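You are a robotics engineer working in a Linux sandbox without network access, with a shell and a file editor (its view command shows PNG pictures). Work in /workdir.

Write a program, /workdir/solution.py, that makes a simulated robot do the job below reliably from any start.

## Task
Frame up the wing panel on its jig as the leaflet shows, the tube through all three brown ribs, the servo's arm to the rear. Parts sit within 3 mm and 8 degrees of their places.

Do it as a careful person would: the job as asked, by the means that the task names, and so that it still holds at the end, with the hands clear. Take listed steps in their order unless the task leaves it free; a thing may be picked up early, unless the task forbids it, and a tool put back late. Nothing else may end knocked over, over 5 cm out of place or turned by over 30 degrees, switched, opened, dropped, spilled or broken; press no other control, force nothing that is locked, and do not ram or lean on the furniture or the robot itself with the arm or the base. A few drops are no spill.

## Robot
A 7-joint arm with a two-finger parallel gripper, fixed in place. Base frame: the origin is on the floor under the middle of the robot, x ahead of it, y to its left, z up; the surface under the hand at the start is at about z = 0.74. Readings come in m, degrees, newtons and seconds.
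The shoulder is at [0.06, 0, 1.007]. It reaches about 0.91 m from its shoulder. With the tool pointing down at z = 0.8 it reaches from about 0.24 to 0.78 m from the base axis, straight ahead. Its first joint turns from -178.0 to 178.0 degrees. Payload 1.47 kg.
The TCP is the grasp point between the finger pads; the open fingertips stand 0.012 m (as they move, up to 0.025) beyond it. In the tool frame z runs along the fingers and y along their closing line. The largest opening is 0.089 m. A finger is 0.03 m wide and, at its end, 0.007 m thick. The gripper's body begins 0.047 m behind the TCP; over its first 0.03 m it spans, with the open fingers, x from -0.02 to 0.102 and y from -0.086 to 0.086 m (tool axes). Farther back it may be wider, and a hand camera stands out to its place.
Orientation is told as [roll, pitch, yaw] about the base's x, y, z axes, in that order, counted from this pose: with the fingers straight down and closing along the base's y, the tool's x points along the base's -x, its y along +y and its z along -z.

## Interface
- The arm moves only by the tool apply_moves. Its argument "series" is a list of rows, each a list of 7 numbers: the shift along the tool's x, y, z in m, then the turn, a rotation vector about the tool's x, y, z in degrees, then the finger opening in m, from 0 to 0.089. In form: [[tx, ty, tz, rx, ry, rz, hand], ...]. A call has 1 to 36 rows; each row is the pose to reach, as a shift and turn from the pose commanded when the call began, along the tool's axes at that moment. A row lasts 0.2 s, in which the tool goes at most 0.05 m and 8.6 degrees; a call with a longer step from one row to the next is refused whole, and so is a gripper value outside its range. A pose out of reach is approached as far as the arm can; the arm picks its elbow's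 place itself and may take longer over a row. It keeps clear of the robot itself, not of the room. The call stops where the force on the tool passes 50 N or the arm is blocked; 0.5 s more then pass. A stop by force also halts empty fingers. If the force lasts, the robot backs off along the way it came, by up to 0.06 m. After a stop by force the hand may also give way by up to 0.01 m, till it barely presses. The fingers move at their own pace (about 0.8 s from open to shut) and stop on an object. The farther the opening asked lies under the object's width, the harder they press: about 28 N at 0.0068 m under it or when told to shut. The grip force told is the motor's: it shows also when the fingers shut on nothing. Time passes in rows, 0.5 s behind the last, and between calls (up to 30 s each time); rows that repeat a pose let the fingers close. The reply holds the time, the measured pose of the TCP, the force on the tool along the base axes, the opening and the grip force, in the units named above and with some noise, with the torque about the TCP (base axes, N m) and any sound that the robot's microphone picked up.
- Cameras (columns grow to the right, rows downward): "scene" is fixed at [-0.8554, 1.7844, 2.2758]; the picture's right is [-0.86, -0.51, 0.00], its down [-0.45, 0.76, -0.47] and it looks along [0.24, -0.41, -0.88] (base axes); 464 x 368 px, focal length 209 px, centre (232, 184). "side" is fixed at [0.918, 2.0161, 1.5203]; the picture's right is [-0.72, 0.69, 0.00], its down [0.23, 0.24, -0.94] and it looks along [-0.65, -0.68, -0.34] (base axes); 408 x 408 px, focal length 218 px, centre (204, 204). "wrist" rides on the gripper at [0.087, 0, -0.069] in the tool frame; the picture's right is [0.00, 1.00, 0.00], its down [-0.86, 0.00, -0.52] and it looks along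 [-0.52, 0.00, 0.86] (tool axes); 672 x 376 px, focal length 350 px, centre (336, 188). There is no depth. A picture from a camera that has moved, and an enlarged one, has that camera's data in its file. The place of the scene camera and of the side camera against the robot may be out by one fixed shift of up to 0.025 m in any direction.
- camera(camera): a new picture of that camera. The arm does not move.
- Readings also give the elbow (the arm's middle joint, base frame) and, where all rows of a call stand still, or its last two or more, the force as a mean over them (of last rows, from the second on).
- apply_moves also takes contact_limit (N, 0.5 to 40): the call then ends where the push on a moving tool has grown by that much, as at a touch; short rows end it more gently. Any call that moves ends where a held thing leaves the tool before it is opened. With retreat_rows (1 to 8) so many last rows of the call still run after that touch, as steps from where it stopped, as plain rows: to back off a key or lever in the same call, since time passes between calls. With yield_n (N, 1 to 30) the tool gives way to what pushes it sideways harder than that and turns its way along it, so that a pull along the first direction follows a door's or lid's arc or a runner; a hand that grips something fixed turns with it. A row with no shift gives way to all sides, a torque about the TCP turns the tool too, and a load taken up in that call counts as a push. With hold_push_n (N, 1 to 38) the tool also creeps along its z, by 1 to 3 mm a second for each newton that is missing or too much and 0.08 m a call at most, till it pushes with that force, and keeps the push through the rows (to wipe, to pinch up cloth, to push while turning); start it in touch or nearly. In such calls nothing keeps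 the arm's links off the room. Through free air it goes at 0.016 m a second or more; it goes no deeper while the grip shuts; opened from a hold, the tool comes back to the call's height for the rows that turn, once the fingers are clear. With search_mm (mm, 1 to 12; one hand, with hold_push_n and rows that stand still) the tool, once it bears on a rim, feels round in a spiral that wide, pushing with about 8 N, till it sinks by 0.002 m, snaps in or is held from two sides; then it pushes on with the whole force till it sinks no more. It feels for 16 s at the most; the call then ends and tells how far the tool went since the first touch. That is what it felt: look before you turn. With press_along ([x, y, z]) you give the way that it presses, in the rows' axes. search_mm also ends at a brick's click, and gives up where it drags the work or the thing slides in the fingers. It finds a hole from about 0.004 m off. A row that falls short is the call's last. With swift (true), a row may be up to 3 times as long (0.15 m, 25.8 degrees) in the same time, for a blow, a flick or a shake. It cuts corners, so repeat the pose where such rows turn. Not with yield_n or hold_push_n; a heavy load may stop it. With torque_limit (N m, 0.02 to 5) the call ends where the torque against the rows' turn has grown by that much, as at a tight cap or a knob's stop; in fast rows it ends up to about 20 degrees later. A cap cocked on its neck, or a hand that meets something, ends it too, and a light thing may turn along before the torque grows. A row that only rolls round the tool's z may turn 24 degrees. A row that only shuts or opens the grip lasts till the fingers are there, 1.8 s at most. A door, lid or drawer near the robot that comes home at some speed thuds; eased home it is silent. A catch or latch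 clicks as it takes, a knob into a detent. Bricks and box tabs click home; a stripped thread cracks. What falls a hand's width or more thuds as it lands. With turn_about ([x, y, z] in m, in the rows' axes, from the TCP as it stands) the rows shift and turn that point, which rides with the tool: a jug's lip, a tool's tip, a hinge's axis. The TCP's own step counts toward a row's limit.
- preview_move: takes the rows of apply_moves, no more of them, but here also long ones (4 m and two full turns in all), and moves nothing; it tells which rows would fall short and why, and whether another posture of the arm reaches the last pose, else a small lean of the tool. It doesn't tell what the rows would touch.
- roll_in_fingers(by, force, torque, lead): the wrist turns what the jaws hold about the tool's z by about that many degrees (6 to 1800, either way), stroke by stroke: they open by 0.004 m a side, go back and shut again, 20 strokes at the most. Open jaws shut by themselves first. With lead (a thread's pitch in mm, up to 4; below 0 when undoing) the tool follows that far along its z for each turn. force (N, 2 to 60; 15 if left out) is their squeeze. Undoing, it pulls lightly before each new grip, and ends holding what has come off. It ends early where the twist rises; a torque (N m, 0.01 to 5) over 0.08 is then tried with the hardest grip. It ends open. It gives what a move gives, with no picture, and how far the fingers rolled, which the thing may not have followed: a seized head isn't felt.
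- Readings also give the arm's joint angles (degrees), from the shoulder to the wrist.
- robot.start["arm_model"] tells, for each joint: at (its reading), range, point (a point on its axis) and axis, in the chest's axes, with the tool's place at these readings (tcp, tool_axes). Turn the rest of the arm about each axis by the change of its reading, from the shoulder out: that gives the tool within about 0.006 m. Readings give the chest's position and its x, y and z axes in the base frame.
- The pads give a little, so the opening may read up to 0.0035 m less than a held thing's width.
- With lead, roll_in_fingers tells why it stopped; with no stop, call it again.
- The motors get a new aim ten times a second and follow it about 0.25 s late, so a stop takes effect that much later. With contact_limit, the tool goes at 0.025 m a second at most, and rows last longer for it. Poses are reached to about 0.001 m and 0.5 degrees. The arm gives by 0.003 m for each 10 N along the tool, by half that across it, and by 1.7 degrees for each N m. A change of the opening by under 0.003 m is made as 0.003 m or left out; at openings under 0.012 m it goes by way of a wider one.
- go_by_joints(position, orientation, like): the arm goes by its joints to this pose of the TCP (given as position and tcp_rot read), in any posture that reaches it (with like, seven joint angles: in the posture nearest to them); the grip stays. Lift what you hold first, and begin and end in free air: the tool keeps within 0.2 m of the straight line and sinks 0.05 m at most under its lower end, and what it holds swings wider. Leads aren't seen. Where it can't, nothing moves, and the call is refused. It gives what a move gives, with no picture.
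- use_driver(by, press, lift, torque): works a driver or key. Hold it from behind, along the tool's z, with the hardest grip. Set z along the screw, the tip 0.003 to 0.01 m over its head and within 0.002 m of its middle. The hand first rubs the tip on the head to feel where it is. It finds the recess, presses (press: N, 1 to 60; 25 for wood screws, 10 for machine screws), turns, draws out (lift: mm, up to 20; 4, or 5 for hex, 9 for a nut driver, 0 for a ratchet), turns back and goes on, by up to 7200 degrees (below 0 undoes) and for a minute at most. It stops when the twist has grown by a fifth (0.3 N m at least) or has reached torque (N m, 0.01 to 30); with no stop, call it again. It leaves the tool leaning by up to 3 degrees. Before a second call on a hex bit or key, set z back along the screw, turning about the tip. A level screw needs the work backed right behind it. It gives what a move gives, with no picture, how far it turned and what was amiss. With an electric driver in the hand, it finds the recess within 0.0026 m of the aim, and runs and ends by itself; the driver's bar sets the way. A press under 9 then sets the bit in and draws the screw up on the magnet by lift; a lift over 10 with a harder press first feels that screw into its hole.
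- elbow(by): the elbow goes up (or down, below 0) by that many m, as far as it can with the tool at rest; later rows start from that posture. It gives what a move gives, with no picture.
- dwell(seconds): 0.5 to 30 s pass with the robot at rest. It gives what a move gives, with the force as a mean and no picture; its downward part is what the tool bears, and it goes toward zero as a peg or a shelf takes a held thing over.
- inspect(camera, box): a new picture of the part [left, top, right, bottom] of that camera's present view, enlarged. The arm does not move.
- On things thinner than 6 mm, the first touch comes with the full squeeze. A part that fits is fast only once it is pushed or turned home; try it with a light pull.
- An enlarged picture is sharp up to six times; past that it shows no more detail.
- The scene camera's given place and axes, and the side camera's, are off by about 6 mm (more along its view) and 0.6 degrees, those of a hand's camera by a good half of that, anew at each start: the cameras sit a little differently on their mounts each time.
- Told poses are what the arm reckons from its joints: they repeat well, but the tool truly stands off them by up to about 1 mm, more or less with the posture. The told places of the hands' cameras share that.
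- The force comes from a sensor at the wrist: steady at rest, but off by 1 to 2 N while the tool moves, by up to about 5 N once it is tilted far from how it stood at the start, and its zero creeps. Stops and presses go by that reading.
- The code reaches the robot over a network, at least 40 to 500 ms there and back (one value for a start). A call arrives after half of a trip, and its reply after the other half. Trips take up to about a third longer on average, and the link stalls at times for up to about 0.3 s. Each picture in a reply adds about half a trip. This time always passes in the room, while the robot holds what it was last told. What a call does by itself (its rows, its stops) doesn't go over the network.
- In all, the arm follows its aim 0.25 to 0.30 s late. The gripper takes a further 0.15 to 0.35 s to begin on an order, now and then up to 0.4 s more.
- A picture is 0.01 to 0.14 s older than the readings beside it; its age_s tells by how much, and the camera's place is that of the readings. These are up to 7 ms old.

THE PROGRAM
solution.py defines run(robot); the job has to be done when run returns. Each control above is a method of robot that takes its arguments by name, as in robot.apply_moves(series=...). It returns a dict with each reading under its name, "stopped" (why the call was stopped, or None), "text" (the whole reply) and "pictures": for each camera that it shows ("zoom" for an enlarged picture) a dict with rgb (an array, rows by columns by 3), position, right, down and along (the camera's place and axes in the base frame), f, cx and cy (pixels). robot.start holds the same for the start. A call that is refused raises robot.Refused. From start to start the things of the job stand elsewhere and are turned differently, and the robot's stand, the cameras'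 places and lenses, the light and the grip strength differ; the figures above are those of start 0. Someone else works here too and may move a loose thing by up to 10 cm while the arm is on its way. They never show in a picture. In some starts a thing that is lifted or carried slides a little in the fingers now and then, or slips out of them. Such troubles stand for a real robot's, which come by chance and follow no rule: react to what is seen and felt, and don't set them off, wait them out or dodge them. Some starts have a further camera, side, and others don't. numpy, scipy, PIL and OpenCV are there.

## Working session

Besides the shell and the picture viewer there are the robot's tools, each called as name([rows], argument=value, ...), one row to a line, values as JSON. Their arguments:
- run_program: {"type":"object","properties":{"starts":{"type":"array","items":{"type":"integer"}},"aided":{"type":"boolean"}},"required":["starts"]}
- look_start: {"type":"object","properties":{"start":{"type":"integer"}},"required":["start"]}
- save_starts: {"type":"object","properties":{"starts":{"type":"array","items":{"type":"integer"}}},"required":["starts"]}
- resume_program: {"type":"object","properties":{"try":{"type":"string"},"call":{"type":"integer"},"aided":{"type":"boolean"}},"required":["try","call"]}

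Start 0 reads:
time: 0.0
position: [0.4136, 0.2072, 1.0546]
tcp_rot: [0.0, 0.0, 0.0]
contact_force: [0.0, 0.0, 0.0]
moment: [0.0, 0.0, 0.0]
grip_width: 0.0888
gripper_force: 0.0
joint angles: [65.6, -16.0, -30.7, 116.5, -8.3, 77.4, -142.3]
elbow: [0.069, -0.045, 1.301]
chest position: [-0.0, 0.0, 1.0071]
chest axes: [[1.0, 0.0, 0.0], [0.0, 1.0, 0.0], [0.0, 0.0, 1.0]]
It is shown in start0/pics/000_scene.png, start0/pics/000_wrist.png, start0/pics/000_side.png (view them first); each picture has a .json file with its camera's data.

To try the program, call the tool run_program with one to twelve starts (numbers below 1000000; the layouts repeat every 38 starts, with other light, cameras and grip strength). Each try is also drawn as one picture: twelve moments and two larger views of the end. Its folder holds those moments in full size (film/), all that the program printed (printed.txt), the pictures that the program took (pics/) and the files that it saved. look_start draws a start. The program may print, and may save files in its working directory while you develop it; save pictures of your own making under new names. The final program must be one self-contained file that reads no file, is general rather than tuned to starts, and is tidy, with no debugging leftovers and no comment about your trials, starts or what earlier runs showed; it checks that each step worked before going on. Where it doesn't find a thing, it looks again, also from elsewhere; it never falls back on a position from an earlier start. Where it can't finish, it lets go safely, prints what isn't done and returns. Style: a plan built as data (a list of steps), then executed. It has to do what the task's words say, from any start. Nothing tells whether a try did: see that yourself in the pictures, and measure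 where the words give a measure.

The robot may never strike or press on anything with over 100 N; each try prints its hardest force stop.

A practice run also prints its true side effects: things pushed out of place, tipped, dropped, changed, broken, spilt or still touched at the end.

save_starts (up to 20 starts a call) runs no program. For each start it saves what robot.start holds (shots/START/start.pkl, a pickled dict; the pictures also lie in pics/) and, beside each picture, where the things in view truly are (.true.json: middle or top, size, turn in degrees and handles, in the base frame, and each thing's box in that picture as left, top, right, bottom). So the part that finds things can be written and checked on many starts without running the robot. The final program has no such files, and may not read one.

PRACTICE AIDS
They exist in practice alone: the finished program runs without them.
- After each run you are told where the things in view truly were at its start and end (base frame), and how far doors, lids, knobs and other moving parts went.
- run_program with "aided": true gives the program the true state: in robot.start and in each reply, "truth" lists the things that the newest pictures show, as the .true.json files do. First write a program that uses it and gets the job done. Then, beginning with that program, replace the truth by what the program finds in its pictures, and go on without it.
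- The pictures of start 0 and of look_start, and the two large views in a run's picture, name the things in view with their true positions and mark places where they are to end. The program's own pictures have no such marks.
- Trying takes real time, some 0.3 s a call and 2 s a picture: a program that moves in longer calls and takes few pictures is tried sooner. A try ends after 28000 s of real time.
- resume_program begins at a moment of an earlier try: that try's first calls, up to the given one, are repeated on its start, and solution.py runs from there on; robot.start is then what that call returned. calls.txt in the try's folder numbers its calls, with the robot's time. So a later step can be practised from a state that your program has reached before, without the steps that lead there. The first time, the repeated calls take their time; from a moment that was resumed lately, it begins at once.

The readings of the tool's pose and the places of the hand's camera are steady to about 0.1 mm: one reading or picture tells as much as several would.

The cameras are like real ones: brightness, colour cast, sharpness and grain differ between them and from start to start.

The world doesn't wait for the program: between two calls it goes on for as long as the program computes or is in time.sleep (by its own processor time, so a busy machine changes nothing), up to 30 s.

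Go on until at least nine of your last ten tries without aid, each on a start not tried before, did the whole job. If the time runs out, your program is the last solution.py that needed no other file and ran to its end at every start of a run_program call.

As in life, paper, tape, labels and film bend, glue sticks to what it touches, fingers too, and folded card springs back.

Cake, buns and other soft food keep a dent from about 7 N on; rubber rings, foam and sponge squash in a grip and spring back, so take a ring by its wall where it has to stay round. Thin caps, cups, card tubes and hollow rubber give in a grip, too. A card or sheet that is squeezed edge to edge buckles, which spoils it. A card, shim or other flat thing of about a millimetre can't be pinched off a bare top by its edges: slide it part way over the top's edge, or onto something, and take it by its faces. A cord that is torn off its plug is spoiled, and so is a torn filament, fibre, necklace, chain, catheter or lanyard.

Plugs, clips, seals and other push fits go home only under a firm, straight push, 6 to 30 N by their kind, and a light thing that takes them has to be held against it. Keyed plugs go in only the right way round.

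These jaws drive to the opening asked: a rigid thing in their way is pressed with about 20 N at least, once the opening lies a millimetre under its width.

```bash
cd /workdir; ls -laR . | head -60; for f in start0/pics/*.json; do echo $f; cat $f; echo; done; nproc; free -g; python3 -c "import cv2, scipy, numpy; print(cv2.__version__, scipy.__version__, numpy.__version__)"
```

```text
.:
total 16
drwxr-xr-x  4 agent agent 4096 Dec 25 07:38 .
drwxr-xr-x 22 root  root  4096 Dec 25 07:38 ..
drwxr-xr-x  2 agent agent 4096 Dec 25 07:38 pics
drwxr-xr-x  3 agent agent 4096 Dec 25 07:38 start0

./pics:
total 8
drwxr-xr-x 2 agent agent 4096 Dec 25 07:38 .
drwxr-xr-x 4 agent agent 4096 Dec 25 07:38 ..

./start0:
total 12
drwxr-xr-x 3 agent agent 4096 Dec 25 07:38 .
drwxr-xr-x 4 agent agent 4096 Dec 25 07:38 ..
drwxr-xr-x 2 agent agent 4096 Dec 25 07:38 pics

./start0/pics:
total 892
drwxr-xr-x 2 agent agent   4096 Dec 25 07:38 .
drwxr-xr-x 3 agent agent   4096 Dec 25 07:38 ..
-rw-r--r-- 1 agent agent    199 Jan  1  1970 000_scene.json
-rw-r--r-- 1 agent agent 253606 Jan  1  1970 000_scene.png
-rw-r--r-- 1 agent agent    195 Jan  1  1970 000_side.json
-rw-r--r-- 1 agent agent 246730 Jan  1  1970 000_side.png
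-rw-r--r-- 1 agent agent    197 Jan  1  1970 000_wrist.json
-rw-r--r-- 1 agent agent 389054 Jan  1  1970 000_wrist.png
start0/pics/000_scene.json
{"position": [-0.8554, 1.7844, 2.2758], "right": [-0.8601, -0.5101, 0.0], "down": [-0.4496, 0.7581, -0.4724], "along": [0.241, -0.4063, -0.8814], "f": 209.3, "cx": 232.0, "cy": 184.0, "age_s": 0.074}
start0/pics/000_side.json
{"position": [0.918, 2.0161, 1.5203], "right": [-0.7219, 0.692, 0.0], "down": [0.2347, 0.2448, -0.9407], "along": [-0.651, -0.6791, -0.3391], "f": 218.2, "cx": 204.0, "cy": 204.0, "age_s": 0.069}
start0/pics/000_wrist.json
{"position": [0.3258, 0.2067, 1.1242], "right": [-0.0002, 1.0, -0.0003], "down": [0.8562, 0.0003, 0.5166], "along": [0.5166, -0.0003, -0.8562], "f": 349.9, "cx": 336.0, "cy": 188.0, "age_s": 0.028}
2
               total        used        free      shared  buff/cache   available
Mem:               3           0           3           0           0           3
Swap:              0           0           0
4.12.0 1.16.1 2.3.5
```

View /workdir/start0/pics/000_scene.png

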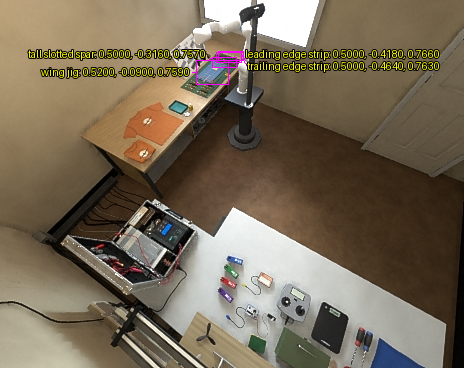

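View /workdir/start0/pics/000_wrist.png

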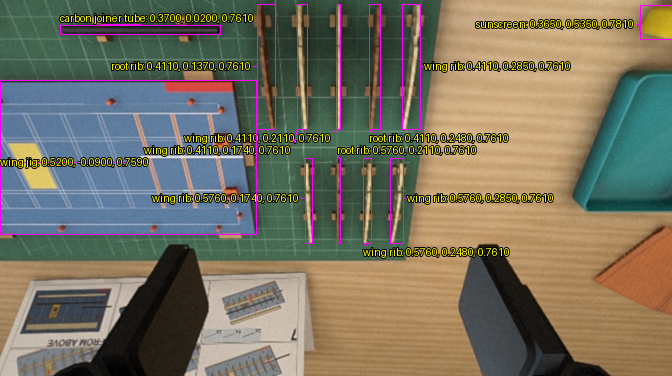

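View /workdir/start0/pics/000_side.png

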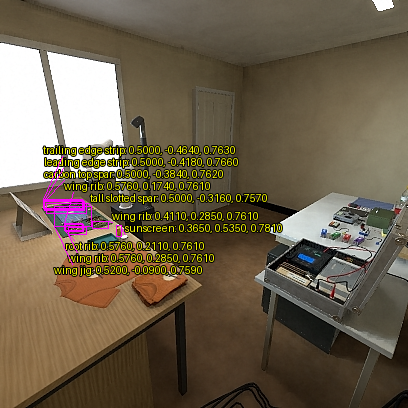

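save_starts(starts=[0,1,2,3,4,5,6,7,8,9,10,11,12,13,14,15,16,17,18,19])

```text
shots/0: start.pkl, pics/000_scene.true.json, pics/000_wrist.true.json, pics/000_side.true.json
shots/1: start.pkl, pics/000_scene.true.json, pics/000_wrist.true.json, pics/000_side.true.json
shots/2: start.pkl, pics/000_scene.true.json, pics/000_wrist.true.json, pics/000_side.true.json
shots/3: start.pkl, pics/000_scene.true.json, pics/000_wrist.true.json, pics/000_side.true.json
shots/4: start.pkl, pics/000_scene.true.json, pics/000_wrist.true.json, pics/000_side.true.json
shots/5: start.pkl, pics/000_scene.true.json, pics/000_wrist.true.json, pics/000_side.true.json
shots/6: start.pkl, pics/000_scene.true.json, pics/000_wrist.true.json, pics/000_side.true.json
shots/7: start.pkl, pics/000_scene.true.json, pics/000_wrist.true.json, pics/000_side.true.json
shots/8: start.pkl, pics/000_scene.true.json, pics/000_wrist.true.json, pics/000_side.true.json
shots/9: start.pkl, pics/000_scene.true.json, pics/000_wrist.true.json, pics/000_side.true.json
shots/10: start.pkl, pics/000_scene.true.json, pics/000_wrist.true.json, pics/000_side.true.json
shots/11: start.pkl, pics/000_scene.true.json, pics/000_wrist.true.json, pics/000_side.true.json
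shots/12: start.pkl, pics/000_scene.true.json, pics/000_wrist.true.json, pics/000_side.true.json
shots/13: start.pkl, pics/000_scene.true.json, pics/000_wrist.true.json, pics/000_side.true.json
shots/14: start.pkl, pics/000_scene.true.json, pics/000_wrist.true.json, pics/000_side.true.json
shots/15: start.pkl, pics/000_scene.true.json, pics/000_wrist.true.json, pics/000_side.true.json
shots/16: start.pkl, pics/000_scene.true.json, pics/000_wrist.true.json, pics/000_side.true.json
shots/17: start.pkl, pics/000_scene.true.json, pics/000_wrist.true.json, pics/000_side.true.json
shots/18: start.pkl, pics/000_scene.true.json, pics/000_wrist.true.json
shots/19: start.pkl, pics/000_scene.true.json, pics/000_wrist.true.json, pics/000_side.true.json
```

look_start(start=1)

```text
time: 0.0
position: [0.4401, -0.1429, 1.0627]
tcp_rot: [0.0, 0.0, 0.0]
contact_force: [0.0, 0.0, 0.0]
moment: [0.0, 0.0, 0.0]
grip_width: 0.0887
gripper_force: 0.1
joint angles: [-45.0, -15.4, 21.2, 116.0, 5.6, 78.5, 154.4]
elbow: [0.0521, 0.0349, 1.302]
chest position: [-0.0001, -0.0001, 1.007]
chest axes: [[1.0, 0.0, 0.0], [0.0, 1.0, 0.0], [0.0, 0.0, 1.0]]
pictures: runs/002_start1/pics/000_scene.png, runs/002_start1/pics/000_wrist.png, runs/002_start1/pics/000_side.png
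```

```bash
cd /workdir; ls shots/0 shots/0/pics; for c in scene wrist side; do echo $c; cat shots/0/pics/000_$c.true.json; echo; done; python3 -c "
import pickle
d=pickle.load(open('shots/0/start.pkl','rb'))
for k,v in d.items():
    if k=='pictures':
        for c,p in v.items(): print(c,{a:(b if a!='rgb' else b.shape) for a,b in p.items()})
    else: print(k,repr(v))
"
```

```text
shots/0:
pics
start.pkl

shots/0/pics:
000_scene.json
000_scene.png
000_scene.true.json
000_side.json
000_side.png
000_side.true.json
000_wrist.json
000_wrist.png
000_wrist.true.json
scene
{"time_s": 0.0, "things": [{"name": "tall slotted spar", "centre": [0.5, -0.316, 0.757], "size": [0.344, 0.003, 0.016], "yaw": 0.0, "tilt": 0, "foot_top_z": [0.749, 0.765], "box": [212, 57, 236, 67]}, {"name": "root rib", "centre": [0.411, 0.248, 0.761], "size": [0.003, 0.124, 0.025], "yaw": -90.0, "tilt": 0, "foot_top_z": [0.749, 0.774]}, {"name": "root rib", "centre": [0.576, 0.211, 0.761], "size": [0.003, 0.124, 0.025], "yaw": -90.0, "tilt": 0, "foot_top_z": [0.749, 0.774]}, {"name": "root rib", "centre": [0.411, 0.137, 0.761], "size": [0.003, 0.124, 0.025], "yaw": -90.0, "tilt": 0, "foot_top_z": [0.749, 0.774]}, {"name": "wing rib", "centre": [0.411, 0.285, 0.761], "size": [0.003, 0.124, 0.025], "yaw": -90.0, "tilt": 0, "foot_top_z": [0.749, 0.774]}, {"name": "wing rib", "centre": [0.411, 0.211, 0.761], "size": [0.003, 0.124, 0.025], "yaw": -90.0, "tilt": 0, "foot_top_z": [0.749, 0.774]}, {"name": "wing rib", "centre": [0.411, 0.174, 0.761], "size": [0.003, 0.124, 0.025], "yaw": -90.0, "tilt": 0, "foot_top_z": [0.749, 0.774]}, {"name": "wing rib", "centre": [0.576, 0.285, 0.761], "size": [0.003, 0.124, 0.025], "yaw": -90.0, "tilt": 0, "foot_top_z": [0.749, 0.774]}, {"name": "wing rib", "centre": [0.576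, 0.248, 0.761], "size": [0.003, 0.124, 0.025], "yaw": -90.0, "tilt": 0, "foot_top_z": [0.749, 0.774]}, {"name": "wing rib", "centre": [0.576, 0.174, 0.761], "size": [0.003, 0.124, 0.025], "yaw": -90.0, "tilt": 0, "foot_top_z": [0.749, 0.774]}, {"name": "carbon joiner tube", "centre": [0.37, 0.02, 0.761], "size": [0.15, 0.008, 0.008], "yaw": -90.0, "tilt": 0, "foot_top_z": [0.757, 0.765]}, {"name": "carbon top spar", "centre": [0.5, -0.384, 0.762], "size": [0.344, 0.008, 0.006], "yaw": 0.0, "tilt": 0, "foot_top_z": [0.759, 0.765]}, {"name": "leading edge strip", "centre": [0.5, -0.418, 0.766], "size": [0.344, 0.011, 0.014], "yaw": 0.0, "tilt": 0, "foot_top_z": [0.759, 0.773], "box": [216, 52, 241, 62]}, {"name": "trailing edge strip", "centre": [0.5, -0.464, 0.763], "size": [0.344, 0.026, 0.009], "yaw": 0.0, "tilt": 0, "foot_top_z": [0.759, 0.768], "box": [218, 51, 243, 60]}, {"name": "sunscreen", "centre": [0.365, 0.535, 0.781], "size": [0.04, 0.026, 0.082], "yaw": -100.0, "tilt": 0, "foot_top_z": [0.74, 0.822]}, {"name": "wing jig", "centre": [0.52, -0.09, 0.759], "size": [0.38, 0.2, 0.021], "yaw": -90.0, "tilt": 0, "foot_top_z": [0.749, 0.77], "box": [196, 60, 228, 84]}]}
wrist
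{"time_s": 0.0, "things": [{"name": "tall slotted spar", "centre": [0.5, -0.316, 0.757], "size": [0.344, 0.003, 0.016], "yaw": 0.0, "tilt": 0, "foot_top_z": [0.749, 0.765]}, {"name": "root rib", "centre": [0.411, 0.248, 0.761], "size": [0.003, 0.124, 0.025], "yaw": -90.0, "tilt": 0, "foot_top_z": [0.749, 0.774], "box": [369, 4, 380, 129]}, {"name": "root rib", "centre": [0.576, 0.211, 0.761], "size": [0.003, 0.124, 0.025], "yaw": -90.0, "tilt": 0, "foot_top_z": [0.749, 0.774], "box": [337, 158, 340, 243]}, {"name": "root rib", "centre": [0.411, 0.137, 0.761], "size": [0.003, 0.124, 0.025], "yaw": -90.0, "tilt": 0, "foot_top_z": [0.749, 0.774], "box": [257, 4, 275, 129]}, {"name": "wing rib", "centre": [0.411, 0.285, 0.761], "size": [0.003, 0.124, 0.025], "yaw": -90.0, "tilt": 0, "foot_top_z": [0.749, 0.774], "box": [402, 4, 420, 129]}, {"name": "wing rib", "centre": [0.411, 0.211, 0.761], "size": [0.003, 0.124, 0.025], "yaw": -90.0, "tilt": 0, "foot_top_z": [0.749, 0.774], "box": [337, 4, 340, 129]}, {"name": "wing rib", "centre": [0.411, 0.174, 0.761], "size": [0.003, 0.124, 0.025], "yaw": -90.0, "tilt": 0, "foot_top_z": [0.749, 0.774], "box": [297, 4, 307, 129]}, {"name": "wing rib", "centre": [0.576, 0.285, 0.761], "size": [0.003, 0.124, 0.025], "yaw": -90.0, "tilt": 0, "foot_top_z": [0.749, 0.774], "box": [390, 158, 403, 243]}, {"name": "wing rib", "centre": [0.576, 0.248, 0.761], "size": [0.003, 0.124, 0.025], "yaw": -90.0, "tilt": 0, "foot_top_z": [0.749, 0.774], "box": [363, 158, 371, 243]}, {"name": "wing rib", "centre": [0.576, 0.174, 0.761], "size": [0.003, 0.124, 0.025], "yaw": -90.0, "tilt": 0, "foot_top_z": [0.749, 0.774], "box": [305, 158, 312, 243]}, {"name": "carbon joiner tube", "centre": [0.37, 0.02, 0.761], "size": [0.15, 0.008, 0.008], "yaw": -90.0, "tilt":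 0, "foot_top_z": [0.757, 0.765], "box": [60, 25, 220, 34]}, {"name": "carbon top spar", "centre": [0.5, -0.384, 0.762], "size": [0.344, 0.008, 0.006], "yaw": 0.0, "tilt": 0, "foot_top_z": [0.759, 0.765]}, {"name": "leading edge strip", "centre": [0.5, -0.418, 0.766], "size": [0.344, 0.011, 0.014], "yaw": 0.0, "tilt": 0, "foot_top_z": [0.759, 0.773]}, {"name": "trailing edge strip", "centre": [0.5, -0.464, 0.763], "size": [0.344, 0.026, 0.009], "yaw": 0.0, "tilt": 0, "foot_top_z": [0.759, 0.768]}, {"name": "sunscreen", "centre": [0.365, 0.535, 0.781], "size": [0.04, 0.026, 0.082], "yaw": -100.0, "tilt": 0, "foot_top_z": [0.74, 0.822], "box": [640, 5, 672, 39]}, {"name": "wing jig", "centre": [0.52, -0.09, 0.759], "size": [0.38, 0.2, 0.021], "yaw": -90.0, "tilt": 0, "foot_top_z": [0.749, 0.77], "box": [0, 80, 256, 234]}]}
side
{"time_s": 0.0, "things": [{"name": "tall slotted spar", "centre": [0.5, -0.316, 0.757], "size": [0.344, 0.003, 0.016], "yaw": 0.0, "tilt": 0, "foot_top_z": [0.749, 0.765], "box": [46, 203, 86, 213]}, {"name": "root rib", "centre": [0.411, 0.248, 0.761], "size": [0.003, 0.124, 0.025], "yaw": -90.0, "tilt": 0, "foot_top_z": [0.749, 0.774]}, {"name": "root rib", "centre": [0.576, 0.211, 0.761], "size": [0.003, 0.124, 0.025], "yaw": -90.0, "tilt": 0, "foot_top_z": [0.749, 0.774], "box": [65, 224, 83, 231]}, {"name": "root rib", "centre": [0.411, 0.137, 0.761], "size": [0.003, 0.124, 0.025], "yaw": -90.0, "tilt": 0, "foot_top_z": [0.749, 0.774]}, {"name": "wing rib", "centre": [0.411, 0.285, 0.761], "size": [0.003, 0.124, 0.025], "yaw": -90.0, "tilt": 0, "foot_top_z": [0.749, 0.774], "box": [92, 221, 108, 228]}, {"name": "wing rib", "centre": [0.411, 0.211, 0.761], "size": [0.003, 0.124, 0.025], "yaw": -90.0, "tilt": 0, "foot_top_z": [0.749, 0.774]}, {"name":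 "wing rib", "centre": [0.411, 0.174, 0.761], "size": [0.003, 0.124, 0.025], "yaw": -90.0, "tilt": 0, "foot_top_z": [0.749, 0.774]}, {"name": "wing rib", "centre": [0.576, 0.285, 0.761], "size": [0.003, 0.124, 0.025], "yaw": -90.0, "tilt": 0, "foot_top_z": [0.749, 0.774], "box": [68, 227, 86, 234]}, {"name": "wing rib", "centre": [0.576, 0.248, 0.761], "size": [0.003, 0.124, 0.025], "yaw": -90.0, "tilt": 0, "foot_top_z": [0.749, 0.774]}, {"name": "wing rib", "centre": [0.576, 0.174, 0.761], "size": [0.003, 0.124, 0.025], "yaw": -90.0, "tilt": 0, "foot_top_z": [0.749, 0.774], "box": [64, 223, 82, 230]}, {"name": "carbon joiner tube", "centre": [0.37, 0.02, 0.761], "size": [0.15, 0.008, 0.008], "yaw": -90.0, "tilt": 0, "foot_top_z": [0.757, 0.765]}, {"name": "carbon top spar", "centre": [0.5, -0.384, 0.762], "size": [0.344, 0.008, 0.006], "yaw": 0.0, "tilt": 0, "foot_top_z": [0.759, 0.765], "box": [44, 201, 84, 210]}, {"name": "leading edge strip", "centre": [0.5, -0.418, 0.766], "size": [0.344, 0.011, 0.014], "yaw": 0.0, "tilt": 0, "foot_top_z": [0.759, 0.773], "box": [44, 200, 83, 209]}, {"name": "trailing edge strip", "centre": [0.5, -0.464, 0.763], "size": [0.344, 0.026, 0.009], "yaw": 0.0, "tilt": 0, "foot_top_z": [0.759, 0.768], "box": [43, 199, 82, 208]}, {"name": "sunscreen", "centre": [0.365, 0.535, 0.781], "size": [0.04, 0.026, 0.082], "yaw": -100.0, "tilt": 0, "foot_top_z": [0.74, 0.822], "box": [116, 225, 121, 236]}, {"name": "wing jig", "centre": [0.52, -0.09, 0.759], "size": [0.38, 0.2, 0.021], "yaw": -90.0, "tilt": 0, "foot_top_z": [0.749, 0.77], "box": [54, 206, 91, 226]}]}
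stopped None
text 'time: 0.0\nposition: [0.4136, 0.2072, 1.0546]\ntcp_rot: [0.0, 0.0, 0.0]\ncontact_force: [0.0, 0.0, 0.0]\nmoment: [0.0, 0.0, 0.0]\ngrip_width: 0.0888\ngripper_force: 0.0\njoint angles: [65.6, -16.0, -30.7, 116.5, -8.3, 77.4, -142.3]\nelbow: [0.069, -0.045, 1.301]\nchest position: [-0.0, 0.0, 1.0071]\nchest axes: [[1.0, 0.0, 0.0], [0.0, 1.0, 0.0], [0.0, 0.0, 1.0]]'
time 0.0
position [0.4136, 0.2072, 1.0546]
tcp_rot [0.0, 0.0, 0.0]
contact_force [0.0, 0.0, 0.0]
moment [0.0, 0.0, 0.0]
grip_width 0.0888
gripper_force 0.0
joint angles [65.6, -16.0, -30.7, 116.5, -8.3, 77.4, -142.3]
elbow [0.069, -0.045, 1.301]
chest position [-0.0, 0.0, 1.0071]
chest axes [[1.0, 0.0, 0.0], [0.0, 1.0, 0.0], [0.0, 0.0, 1.0]]
scene {'position': array([-0.8554,  1.7844,  2.2758]), 'right': array([-0.8601, -0.5101,  0.    ]), 'down': array([-0.4496,  0.7581, -0.4724]), 'along': array([ 0.241 , -0.4063, -0.8814]), 'f': 209.3, 'cx': 232.0, 'cy': 184.0, 'age_s': 0.074, 'rgb': (368, 464, 3)}
wrist {'position': array([0.3258, 0.2067, 1.1242]), 'right': array([-2.e-04,  1.e+00, -3.e-04]), 'down': array([8.562e-01, 3.000e-04, 5.166e-01]), 'along': array([ 5.166e-01, -3.000e-04, -8.562e-01]), 'f': 349.9, 'cx': 336.0, 'cy': 188.0, 'age_s': 0.028, 'rgb': (376, 672, 3)}
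side {'position': array([0.918 , 2.0161, 1.5203]), 'right': array([-0.7219,  0.692 ,  0.    ]), 'down': array([ 0.2347,  0.2448, -0.9407]), 'along': array([-0.651 , -0.6791, -0.3391]), 'f': 218.2, 'cx': 204.0, 'cy': 204.0, 'age_s': 0.069, 'rgb': (408, 408, 3)}
arm_model {'at': [65.57, -15.96, -30.68, 116.53, -8.29, 77.42, -142.31], 'range': [[-175.0, 175.0], [-116.0, 118.0], [-175.0, 175.0], [-3.0, 181.0], [-175.0, 175.0], [-95.0, 178.0], [-175.0, 175.0]], 'point': [[0.06, 0.0, 0.0], [0.06, 0.0, 0.0], [0.0267, -0.0733, 0.2817], [0.069, -0.0449, 0.2941], [0.3536, 0.1609, 0.2944], [0.3536, 0.1609, 0.2944], [0.4138, 0.2073, 0.1973]], 'axis': [[0.0, 0.0, 1.0], [-0.9105, 0.4135, 0.0], [-0.1137, -0.2503, 0.9615], [-0.5802, 0.8023, 0.1403], [0.7724, 0.5966, -0.2179], [-0.6114, 0.7913, -0.0004], [0.0002, -0.0004, -1.0]], 'slides': [False, False, False, False, False, False, False], 'tcp': [0.4138, 0.2072, 0.0475], 'tool_axes': [[-1.0, 0.0, -0.0002], [0.0, 1.0, -0.0004], [0.0002, -0.0004, -1.0]]}
```

View /workdir/shots/0/pics/000_wrist.png

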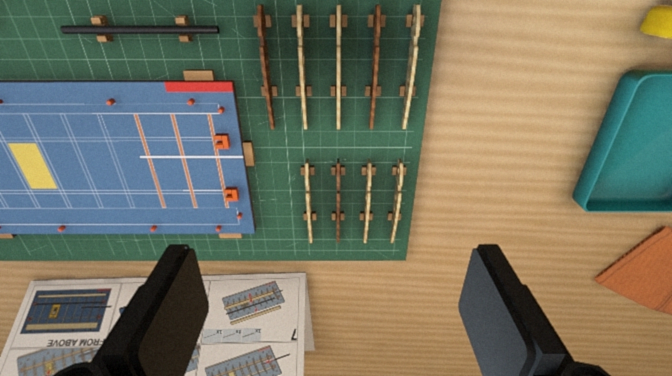

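View /workdir/runs/002_start1/pics/000_wrist.png

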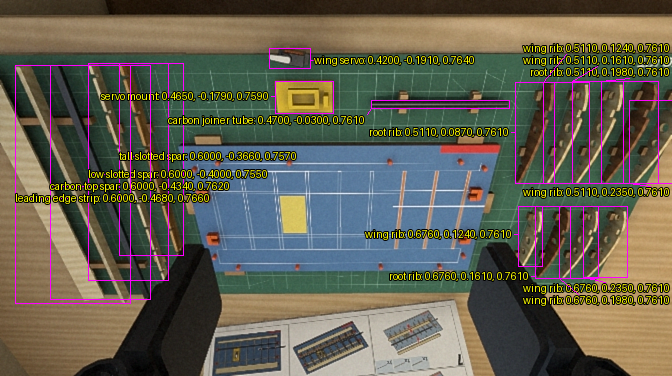

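save_starts(starts=[20,21,22,23,24,25,26,27,28,29,30,31,32,33,34,35,36,37])

```text
shots/20: start.pkl, pics/000_scene.true.json, pics/000_wrist.true.json, pics/000_side.true.json
shots/21: start.pkl, pics/000_scene.true.json, pics/000_wrist.true.json, pics/000_side.true.json
shots/22: start.pkl, pics/000_scene.true.json, pics/000_wrist.true.json, pics/000_side.true.json
shots/23: start.pkl, pics/000_scene.true.json, pics/000_wrist.true.json, pics/000_side.true.json
shots/24: start.pkl, pics/000_scene.true.json, pics/000_wrist.true.json, pics/000_side.true.json
shots/25: start.pkl, pics/000_scene.true.json, pics/000_wrist.true.json, pics/000_side.true.json
shots/26: start.pkl, pics/000_scene.true.json, pics/000_wrist.true.json, pics/000_side.true.json
shots/27: start.pkl, pics/000_scene.true.json, pics/000_wrist.true.json, pics/000_side.true.json
shots/28: start.pkl, pics/000_scene.true.json, pics/000_wrist.true.json, pics/000_side.true.json
shots/29: start.pkl, pics/000_scene.true.json, pics/000_wrist.true.json
shots/30: start.pkl, pics/000_scene.true.json, pics/000_wrist.true.json, pics/000_side.true.json
shots/31: start.pkl, pics/000_scene.true.json, pics/000_wrist.true.json, pics/000_side.true.json
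shots/32: start.pkl, pics/000_scene.true.json, pics/000_wrist.true.json, pics/000_side.true.json
shots/33: start.pkl, pics/000_scene.true.json, pics/000_wrist.true.json, pics/000_side.true.json
shots/34: start.pkl, pics/000_scene.true.json, pics/000_wrist.true.json, pics/000_side.true.json
shots/35: start.pkl, pics/000_scene.true.json, pics/000_wrist.true.json, pics/000_side.true.json
shots/36: start.pkl, pics/000_scene.true.json, pics/000_wrist.true.json, pics/000_side.true.json
shots/37: start.pkl, pics/000_scene.true.json, pics/000_wrist.true.json, pics/000_side.true.json
```

```bash
cd /workdir; mkdir -p dev; cat > dev/mont.py <<'E'
import cv2,numpy as np,sys
def mont(files,cols,out,scale=1.0):
    ims=[cv2.imread(f) for f in files]
    h=max(i.shape[0] for i in ims); w=max(i.shape[1] for i in ims)
    rows=(len(ims)+cols-1)//cols
    M=np.zeros((rows*h,cols*w,3),np.uint8)
    for k,i in enumerate(ims):
        M[k//cols*h:k//cols*h+i.shape[0],k%cols*w:k%cols*w+i.shape[1]]=i
    if scale!=1: M=cv2.resize(M,None,fx=scale,fy=scale,interpolation=cv2.INTER_AREA if scale<1 else cv2.INTER_CUBIC)
    cv2.imwrite(out,M)
if __name__=='__main__':
    mont(sys.argv[4:],int(sys.argv[2]),sys.argv[1],float(sys.argv[3]))
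E
python3 dev/mont.py dev/m1.png 3 0.9 $(for i in $(seq 2 13); do echo shots/$i/pics/000_wrist.png; done)
python3 - <<'E'
import json,pickle,glob
for s in range(38):
    try: d=pickle.load(open(f'/workdir/shots/{s}/start.pkl','rb'))
    except Exception as e: continue
    th={}
    for f in glob.glob(f'/workdir/shots/{s}/pics/*.true.json'):
        for t in json.load(open(f))['things']:
            th[(t['name'],tuple(t['centre']))]=t
    j=[t for t in th.values() if t['name']=='wing jig'][0]
    print(s,d['position'],'jig',j['centre'],j['yaw'],d['pictures']['wrist']['f'],d['pictures']['wrist']['rgb'].shape, sorted(set(t['name'] for t in th.values() if not any(k in t['name'] for k in ['rib','spar','strip','wing','tube','servo']))))
E
```

```text
0 [0.4136, 0.2072, 1.0546] jig [0.52, -0.09, 0.759] -90.0 349.9 (376, 672, 3) ['sunscreen']Traceback (most recent call last):
  File "<stdin>", line 9, in <module>
IndexError: list index out of range
```

```bash
cd /workdir; python3 - <<'E'
import json,pickle,glob
for s in range(38):
    try: d=pickle.load(open(f'/workdir/shots/{s}/start.pkl','rb'))
    except Exception as e: continue
    th={}
    for f in glob.glob(f'/workdir/shots/{s}/pics/*.true.json'):
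        for t in json.load(open(f))['things']:
            th[(t['name'],tuple(t['centre']))]=t
    j=[t for t in th.values() if t['name']=='wing jig']
    print(s,d['position'],'jig',(j[0]['centre'],j[0]['yaw']) if j else None,d['pictures']['wrist']['f'],len(th), sorted(set(t['name'] for t in th.values() if not any(k in t['name'] for k in ['rib','spar','strip','wing','tube','servo']))))
E
cat shots/1/pics/000_wrist.true.json
```

```text
0 [0.4136, 0.2072, 1.0546] jig ([0.52, -0.09, 0.759], -90.0) 349.9 16 ['sunscreen']
1 [0.4401, -0.1429, 1.0627] jig None 349.9 16 []
2 [0.4332, -0.3123, 1.0545] jig ([0.67, -0.09, 0.759], -90.0) 349.9 11 ['green kit board']
3 [0.3632, 0.1456, 1.0895] jig None 349.9 16 []
4 [0.4753, -0.1977, 1.0457] jig ([0.62, -0.09, 0.759], -90.0) 349.9 16 []
5 [0.4431, -0.1578, 1.0911] jig None 349.9 16 []
6 [0.3823, -0.261, 1.0867] jig None 349.9 16 []
7 [0.4414, -0.1395, 1.0352] jig None 349.9 16 []
8 [0.3906, -0.2489, 1.08] jig None 349.9 16 []
9 [0.4518, -0.1869, 1.0279] jig ([0.57, 0.01, 0.759], -90.0) 349.9 12 ['green kit board']
10 [0.3737, 0.0907, 1.0818] jig None 349.9 16 []
11 [0.3484, -0.3915, 1.0724] jig None 349.9 9 []
12 [0.4627, 0.0223, 1.0002] jig None 349.9 16 []
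13 [0.459, 0.273, 1.0359] jig None 349.9 16 []
14 [0.3681, 0.2804, 1.0856] jig None 349.9 16 []
15 [0.4215, 0.3278, 1.0688] jig None 349.9 16 []
16 [0.4254, -0.1823, 1.0392] jig ([0.481, -0.396, 0.759], -135.0) 349.9 16 ['green kit board']
17 [0.3908, -0.0245, 1.0954] jig None 349.9 16 ['green kit board']
18 [0.4375, -0.2967, 1.0522] jig None 349.9 16 []
19 [0.4263, -0.3216, 1.0338] jig None 349.9 9 []
20 [0.4154, 0.1132, 1.0642] jig None 349.9 16 []
21 [0.4064, -0.2219, 1.0735] jig ([0.57, -0.04, 0.759], -90.0) 349.9 13 ['green kit board']
22 [0.4222, 0.3269, 1.0108] jig None 349.9 16 ['field tray', 'sunscreen']
23 [0.4509, -0.1037, 1.0269] jig None 349.9 16 []
24 [0.5054, -0.0463, 1.0591] jig None 349.9 16 []
25 [0.434, 0.1464, 1.0184] jig None 349.9 16 []
26 [0.4516, 0.2767, 1.0364] jig None 349.9 16 ['sunscreen']
27 [0.4381, 0.3053, 1.0478] jig None 349.9 16 ['sunscreen']
28 [0.3469, -0.3446, 1.0397] jig ([0.57, -0.09, 0.759], -90.0) 349.9 12 ['green kit board']
29 [0.4096, -0.3424, 1.0292] jig ([0.67, -0.14, 0.759], -90.0) 349.9 12 ['green kit board']
30 [0.3832, -0.2602, 1.0679] jig None 349.9 16 []
31 [0.4314, -0.168, 1.0234] jig None 349.9 16 ['green kit board']
32 [0.3042, -0.2552, 1.0712] jig None 349.9 16 []
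33 [0.4473, -0.292, 1.0293] jig ([0.57, -0.04, 0.759], -90.0) 349.9 12 ['green kit board']
34 [0.4123, 0.0217, 1.025] jig None 349.9 16 []
35 [0.4426, 0.0978, 1.0307] jig None 349.9 16 []
36 [0.4618, -0.1956, 1.0927] jig ([0.62, 0.01, 0.759], -90.0) 349.9 16 ['green kit board']
37 [0.4486, -0.1559, 1.0557] jig None 349.9 16 []
{"time_s": 0.0, "things": [{"name": "tall slotted spar", "centre": [0.6, -0.366, 0.757], "size": [0.344, 0.003, 0.016], "yaw": 0.0, "tilt": 0, "foot_top_z": [0.749, 0.765], "box": [119, 63, 183, 255]}, {"name": "low slotted spar", "centre": [0.6, -0.4, 0.755], "size": [0.344, 0.003, 0.012], "yaw": 0.0, "tilt": 0, "foot_top_z": [0.749, 0.761], "box": [88, 63, 168, 280]}, {"name": "root rib", "centre": [0.511, 0.198, 0.761], "size": [0.003, 0.124, 0.025], "yaw": -90.0, "tilt": 0, "foot_top_z": [0.749, 0.774], "box": [601, 81, 658, 183]}, {"name": "root rib", "centre": [0.676, 0.161, 0.761], "size": [0.003, 0.124, 0.025], "yaw": -90.0, "tilt": 0, "foot_top_z": [0.749, 0.774], "box": [535, 206, 570, 278]}, {"name": "root rib", "centre": [0.511, 0.087, 0.761], "size": [0.003, 0.124, 0.025], "yaw": -90.0, "tilt": 0, "foot_top_z": [0.749, 0.774], "box": [515, 82, 554, 183]}, {"name": "wing rib", "centre": [0.511, 0.235, 0.761], "size": [0.003, 0.124, 0.025], "yaw": -90.0, "tilt": 0, "foot_top_z": [0.749, 0.774], "box": [629, 100, 672, 183]}, {"name": "wing rib", "centre": [0.511, 0.161, 0.761], "size": [0.003, 0.124, 0.025], "yaw": -90.0, "tilt": 0, "foot_top_z": [0.749, 0.774], "box": [572, 81, 623, 183]}, {"name": "wing rib", "centre": [0.511, 0.124, 0.761], "size": [0.003, 0.124, 0.025], "yaw": -90.0, "tilt": 0, "foot_top_z": [0.749, 0.774], "box": [543, 82, 589, 183]}, {"name": "wing rib", "centre": [0.676, 0.235, 0.761], "size": [0.003, 0.124, 0.025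], "yaw": -90.0, "tilt": 0, "foot_top_z": [0.749, 0.774], "box": [583, 206, 627, 277]}, {"name": "wing rib", "centre": [0.676, 0.198, 0.761], "size": [0.003, 0.124, 0.025], "yaw": -90.0, "tilt": 0, "foot_top_z": [0.749, 0.774], "box": [559, 206, 598, 278]}, {"name": "wing rib", "centre": [0.676, 0.124, 0.761], "size": [0.003, 0.124, 0.025], "yaw": -90.0, "tilt": 0, "foot_top_z": [0.749, 0.774], "box": [518, 206, 542, 266]}, {"name": "carbon joiner tube", "centre": [0.47, -0.03, 0.761], "size": [0.15, 0.008, 0.008], "yaw": -90.0, "tilt": 0, "foot_top_z": [0.757, 0.765], "box": [371, 100, 509, 108]}, {"name": "servo mount", "centre": [0.465, -0.179, 0.759], "size": [0.035, 0.063, 0.02], "yaw": 0.0, "tilt": 0, "foot_top_z": [0.749, 0.769], "box": [275, 81, 333, 113]}, {"name": "wing servo", "centre": [0.42, -0.191, 0.764], "size": [0.012, 0.038, 0.03], "yaw": 170.0, "tilt": 0, "foot_top_z": [0.749, 0.779], "box": [269, 48, 310, 68]}, {"name": "carbon top spar", "centre": [0.6, -0.434, 0.762], "size": [0.344, 0.008, 0.006], "yaw": 0.0, "tilt": 0, "foot_top_z": [0.759, 0.765], "box": [50, 65, 150, 299]}, {"name": "leading edge strip", "centre": [0.6, -0.468, 0.766], "size": [0.344, 0.011, 0.014], "yaw": 0.0, "tilt": 0, "foot_top_z": [0.759, 0.773], "box": [15, 65, 130, 303]}]}
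```

View /workdir/dev/m1.png

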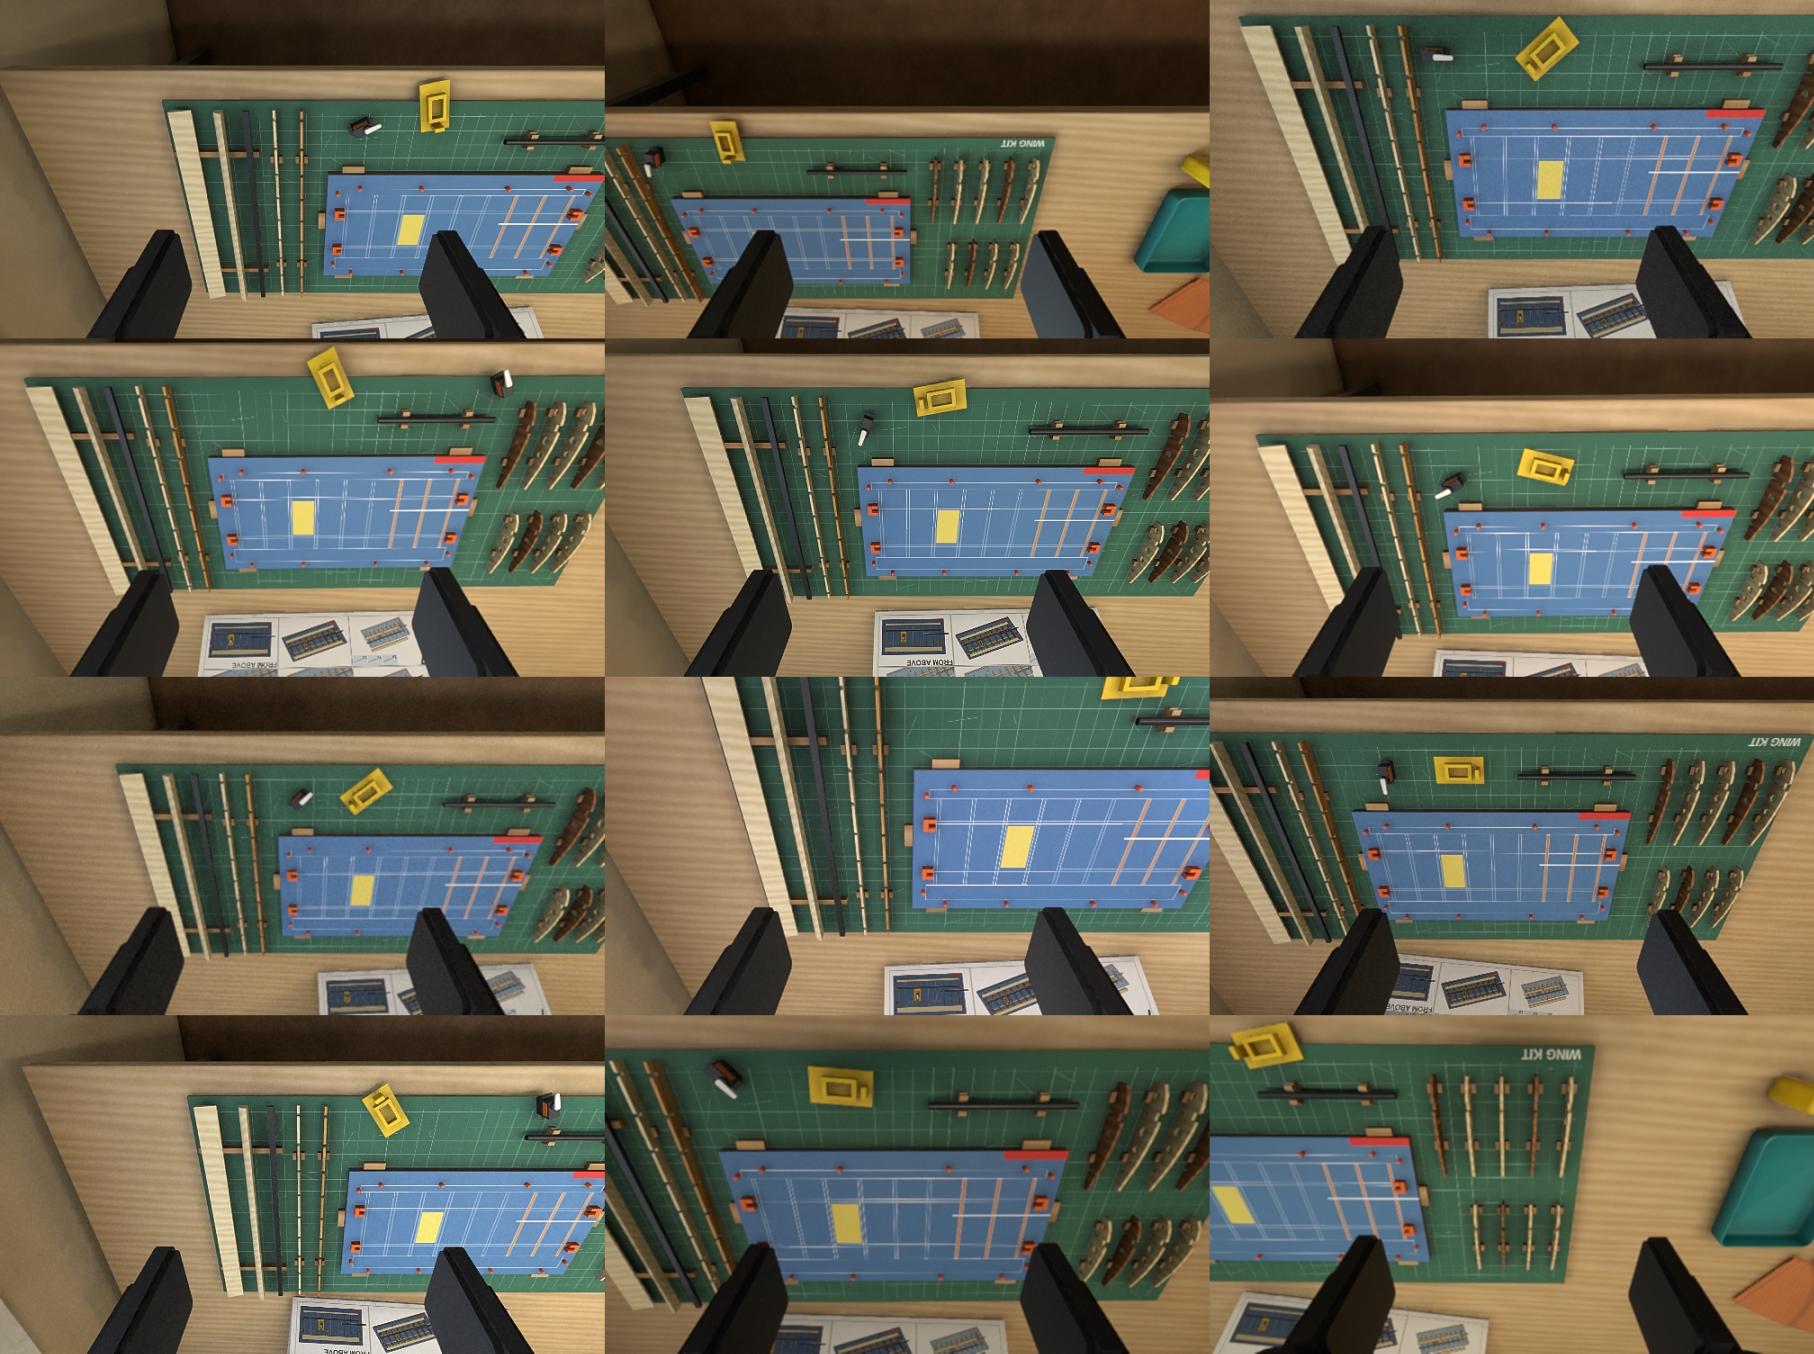

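```bash
cd /workdir; python3 dev/mont.py dev/m2.png 4 0.7 $(for i in $(seq 14 37); do echo shots/$i/pics/000_wrist.png; done)
python3 - <<'E'
import json,pickle,glob,numpy as np
for s in range(38):
    th={}
    for f in glob.glob(f'/workdir/shots/{s}/pics/*.true.json'):
        for t in json.load(open(f))['things']:
            th[(t['name'],tuple(t['centre']))]=t
    g=lambda n:[t for t in th.values() if t['name']==n]
    o=[s]
    for n in ['tall slotted spar','carbon joiner tube','servo mount','wing servo','green kit board']:
        o.append([(t['centre'][:2],t['yaw']) for t in g(n)])
    print(*o)
print(g('green kit board'))
E
grep -o '{"name": "green[^}]*}' shots/2/pics/000_wrist.true.json
```

```text
0 [([0.5, -0.316], 0.0)] [([0.37, 0.02], -90.0)] [] [] []
1 [([0.6, -0.366], 0.0)] [([0.47, -0.03], -90.0)] [([0.465, -0.179], 0.0)] [([0.42, -0.191], 170.0)] []
2 [([0.65, -0.316], 0.0)] [([0.52, 0.02], -90.0)] [([0.476, -0.151], -78.0)] [([0.499, -0.238], 28.0)] [([0.65, -0.09], -90.0)]
3 [([0.65, -0.266], 0.0)] [([0.52, 0.07], -90.0)] [([0.473, -0.114], -92.0)] [([0.498, -0.223], -103.0)] []
4 [([0.6, -0.316], 0.0)] [([0.47, 0.02], -90.0)] [([0.454, -0.162], -138.0)] [([0.456, -0.281], -3.0)] []
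5 [([0.6, -0.316], 0.0)] [([0.47, 0.02], -90.0)] [([0.422, -0.116], -63.0)] [([0.425, 0.088], 120.0)] []
6 [([0.55, -0.366], 0.0)] [([0.42, -0.03], -90.0)] [([0.381, -0.22], -170.0)] [([0.415, -0.314], -111.0)] []
7 [([0.65, -0.266], 0.0)] [([0.52, 0.07], -90.0)] [([0.512, -0.1], -15.0)] [([0.529, -0.215], -153.0)] []
8 [([0.6, -0.316], 0.0)] [([0.47, 0.02], -90.0)] [([0.456, -0.159], -139.0)] [([0.461, -0.247], 46.0)] []
9 [([0.55, -0.216], 0.0)] [([0.42, 0.12], -90.0)] [([0.382, 0.037], 2.0)] [] [([0.55, 0.01], -90.0)]
10 [([0.55, -0.166], 0.0)] [([0.42, 0.17], -90.0)] [([0.415, 0.021], 0.0)] [([0.418, -0.07], -90.0)] []
11 [([0.55, -0.366], 0.0)] [([0.42, -0.03], -90.0)] [([0.389, -0.288], 126.0)] [([0.376, -0.095], 113.0)] []
12 [([0.6, -0.216], 0.0)] [([0.47, 0.12], -90.0)] [([0.454, -0.042], -5.0)] [([0.442, -0.147], -50.0)] []
13 [([0.6, -0.266], 0.0)] [([0.47, 0.07], -90.0)] [([0.422, 0.017], -170.0)] [] []
14 [([0.65, -0.266], 0.0)] [([0.52, 0.07], -90.0)] [([0.472, 0.048], -156.0)] [([0.544, -0.141], 10.0)] []
15 [([0.6, -0.266], 0.0)] [([0.47, 0.07], -90.0)] [([0.428, -0.06], -175.0)] [] []
16 [([0.307, -0.542], -45.0)] [([0.453, -0.212], -135.0)] [] [] [([0.467, -0.382], -135.0)]
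17 [([0.65, -0.316], 0.0)] [([0.52, 0.02], -90.0)] [([0.512, -0.186], 37.0)] [([0.537, -0.257], 74.0)] [([0.65, -0.09], -90.0)]
18 [([0.65, -0.316], 0.0)] [([0.52, 0.02], -90.0)] [([0.467, -0.142], 155.0)] [([0.508, -0.272], -128.0)] []
19 [([0.65, -0.266], 0.0)] [([0.52, 0.07], -90.0)] [([0.479, -0.022], 8.0)] [([0.518, -0.223], -46.0)] []
20 [([0.6, -0.266], 0.0)] [([0.47, 0.07], -90.0)] [([0.413, -0.018], -176.0)] [([0.476, -0.203], -136.0)] []
21 [([0.55, -0.266], 0.0)] [([0.42, 0.07], -90.0)] [([0.407, -0.109], 149.0)] [([0.421, -0.197], 107.0)] [([0.55, -0.04], -90.0)]
22 [([0.55, -0.316], 0.0)] [([0.42, 0.02], -90.0)] [] [] []
23 [([0.65, -0.316], 0.0)] [([0.52, 0.02], -90.0)] [([0.478, -0.127], -80.0)] [([0.534, -0.228], 135.0)] []
24 [([0.65, -0.266], 0.0)] [([0.52, 0.07], -90.0)] [([0.48, -0.052], -121.0)] [([0.479, -0.177], -141.0)] []
25 [([0.55, -0.266], 0.0)] [([0.42, 0.07], -90.0)] [([0.373, 0.094], 21.0)] [] []
26 [([0.55, -0.266], 0.0)] [([0.42, 0.07], -90.0)] [] [] []
27 [([0.55, -0.316], 0.0)] [([0.42, 0.02], -90.0)] [] [] []
28 [([0.55, -0.316], 0.0)] [([0.42, 0.02], -90.0)] [([0.398, -0.242], -153.0)] [] [([0.55, -0.09], -90.0)]
29 [([0.65, -0.366], 0.0)] [([0.52, -0.03], -90.0)] [([0.515, -0.179], 0.0)] [([0.482, -0.333], 130.0)] [([0.65, -0.14], -90.0)]
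30 [([0.5, -0.266], 0.0)] [([0.37, 0.07], -90.0)] [([0.362, -0.053], -147.0)] [([0.34, -0.197], -136.0)] []
31 [([0.6, -0.316], 0.0)] [([0.47, 0.02], -90.0)] [([0.42, -0.018], -157.0)] [([0.455, -0.191], -135.0)] [([0.6, -0.09], -90.0)]
32 [([0.65, -0.366], 0.0)] [([0.52, -0.03], -90.0)] [([0.513, -0.143], 91.0)] [([0.484, -0.331], -147.0)] []
33 [([0.55, -0.266], 0.0)] [([0.42, 0.07], -90.0)] [([0.38, -0.127], 127.0)] [([0.369, -0.211], 50.0)] [([0.55, -0.04], -90.0)]
34 [([0.6, -0.316], 0.0)] [([0.47, 0.02], -90.0)] [([0.448, -0.178], 2.0)] [([0.47, -0.263], -176.0)] []
35 [([0.6, -0.216], 0.0)] [([0.47, 0.12], -90.0)] [([0.413, 0.013], -158.0)] [([0.425, 0.096], -20.0)] []
36 [([0.6, -0.216], 0.0)] [([0.47, 0.12], -90.0)] [([0.422, -0.007], 27.0)] [([0.473, -0.144], 29.0)] [([0.6, 0.01], -90.0)]
37 [([0.6, -0.316], 0.0)] [([0.47, 0.02], -90.0)] [([0.468, -0.174], -71.0)] [([0.447, -0.262], 62.0)] []
[]
{"name": "green kit board", "centre": [0.65, -0.09, 0.751], "size": [0.8, 0.36, 0.022], "yaw": -90.0, "tilt": 0, "foot_top_z": [0.74, 0.762], "box": [180, 110, 672, 326]}
```

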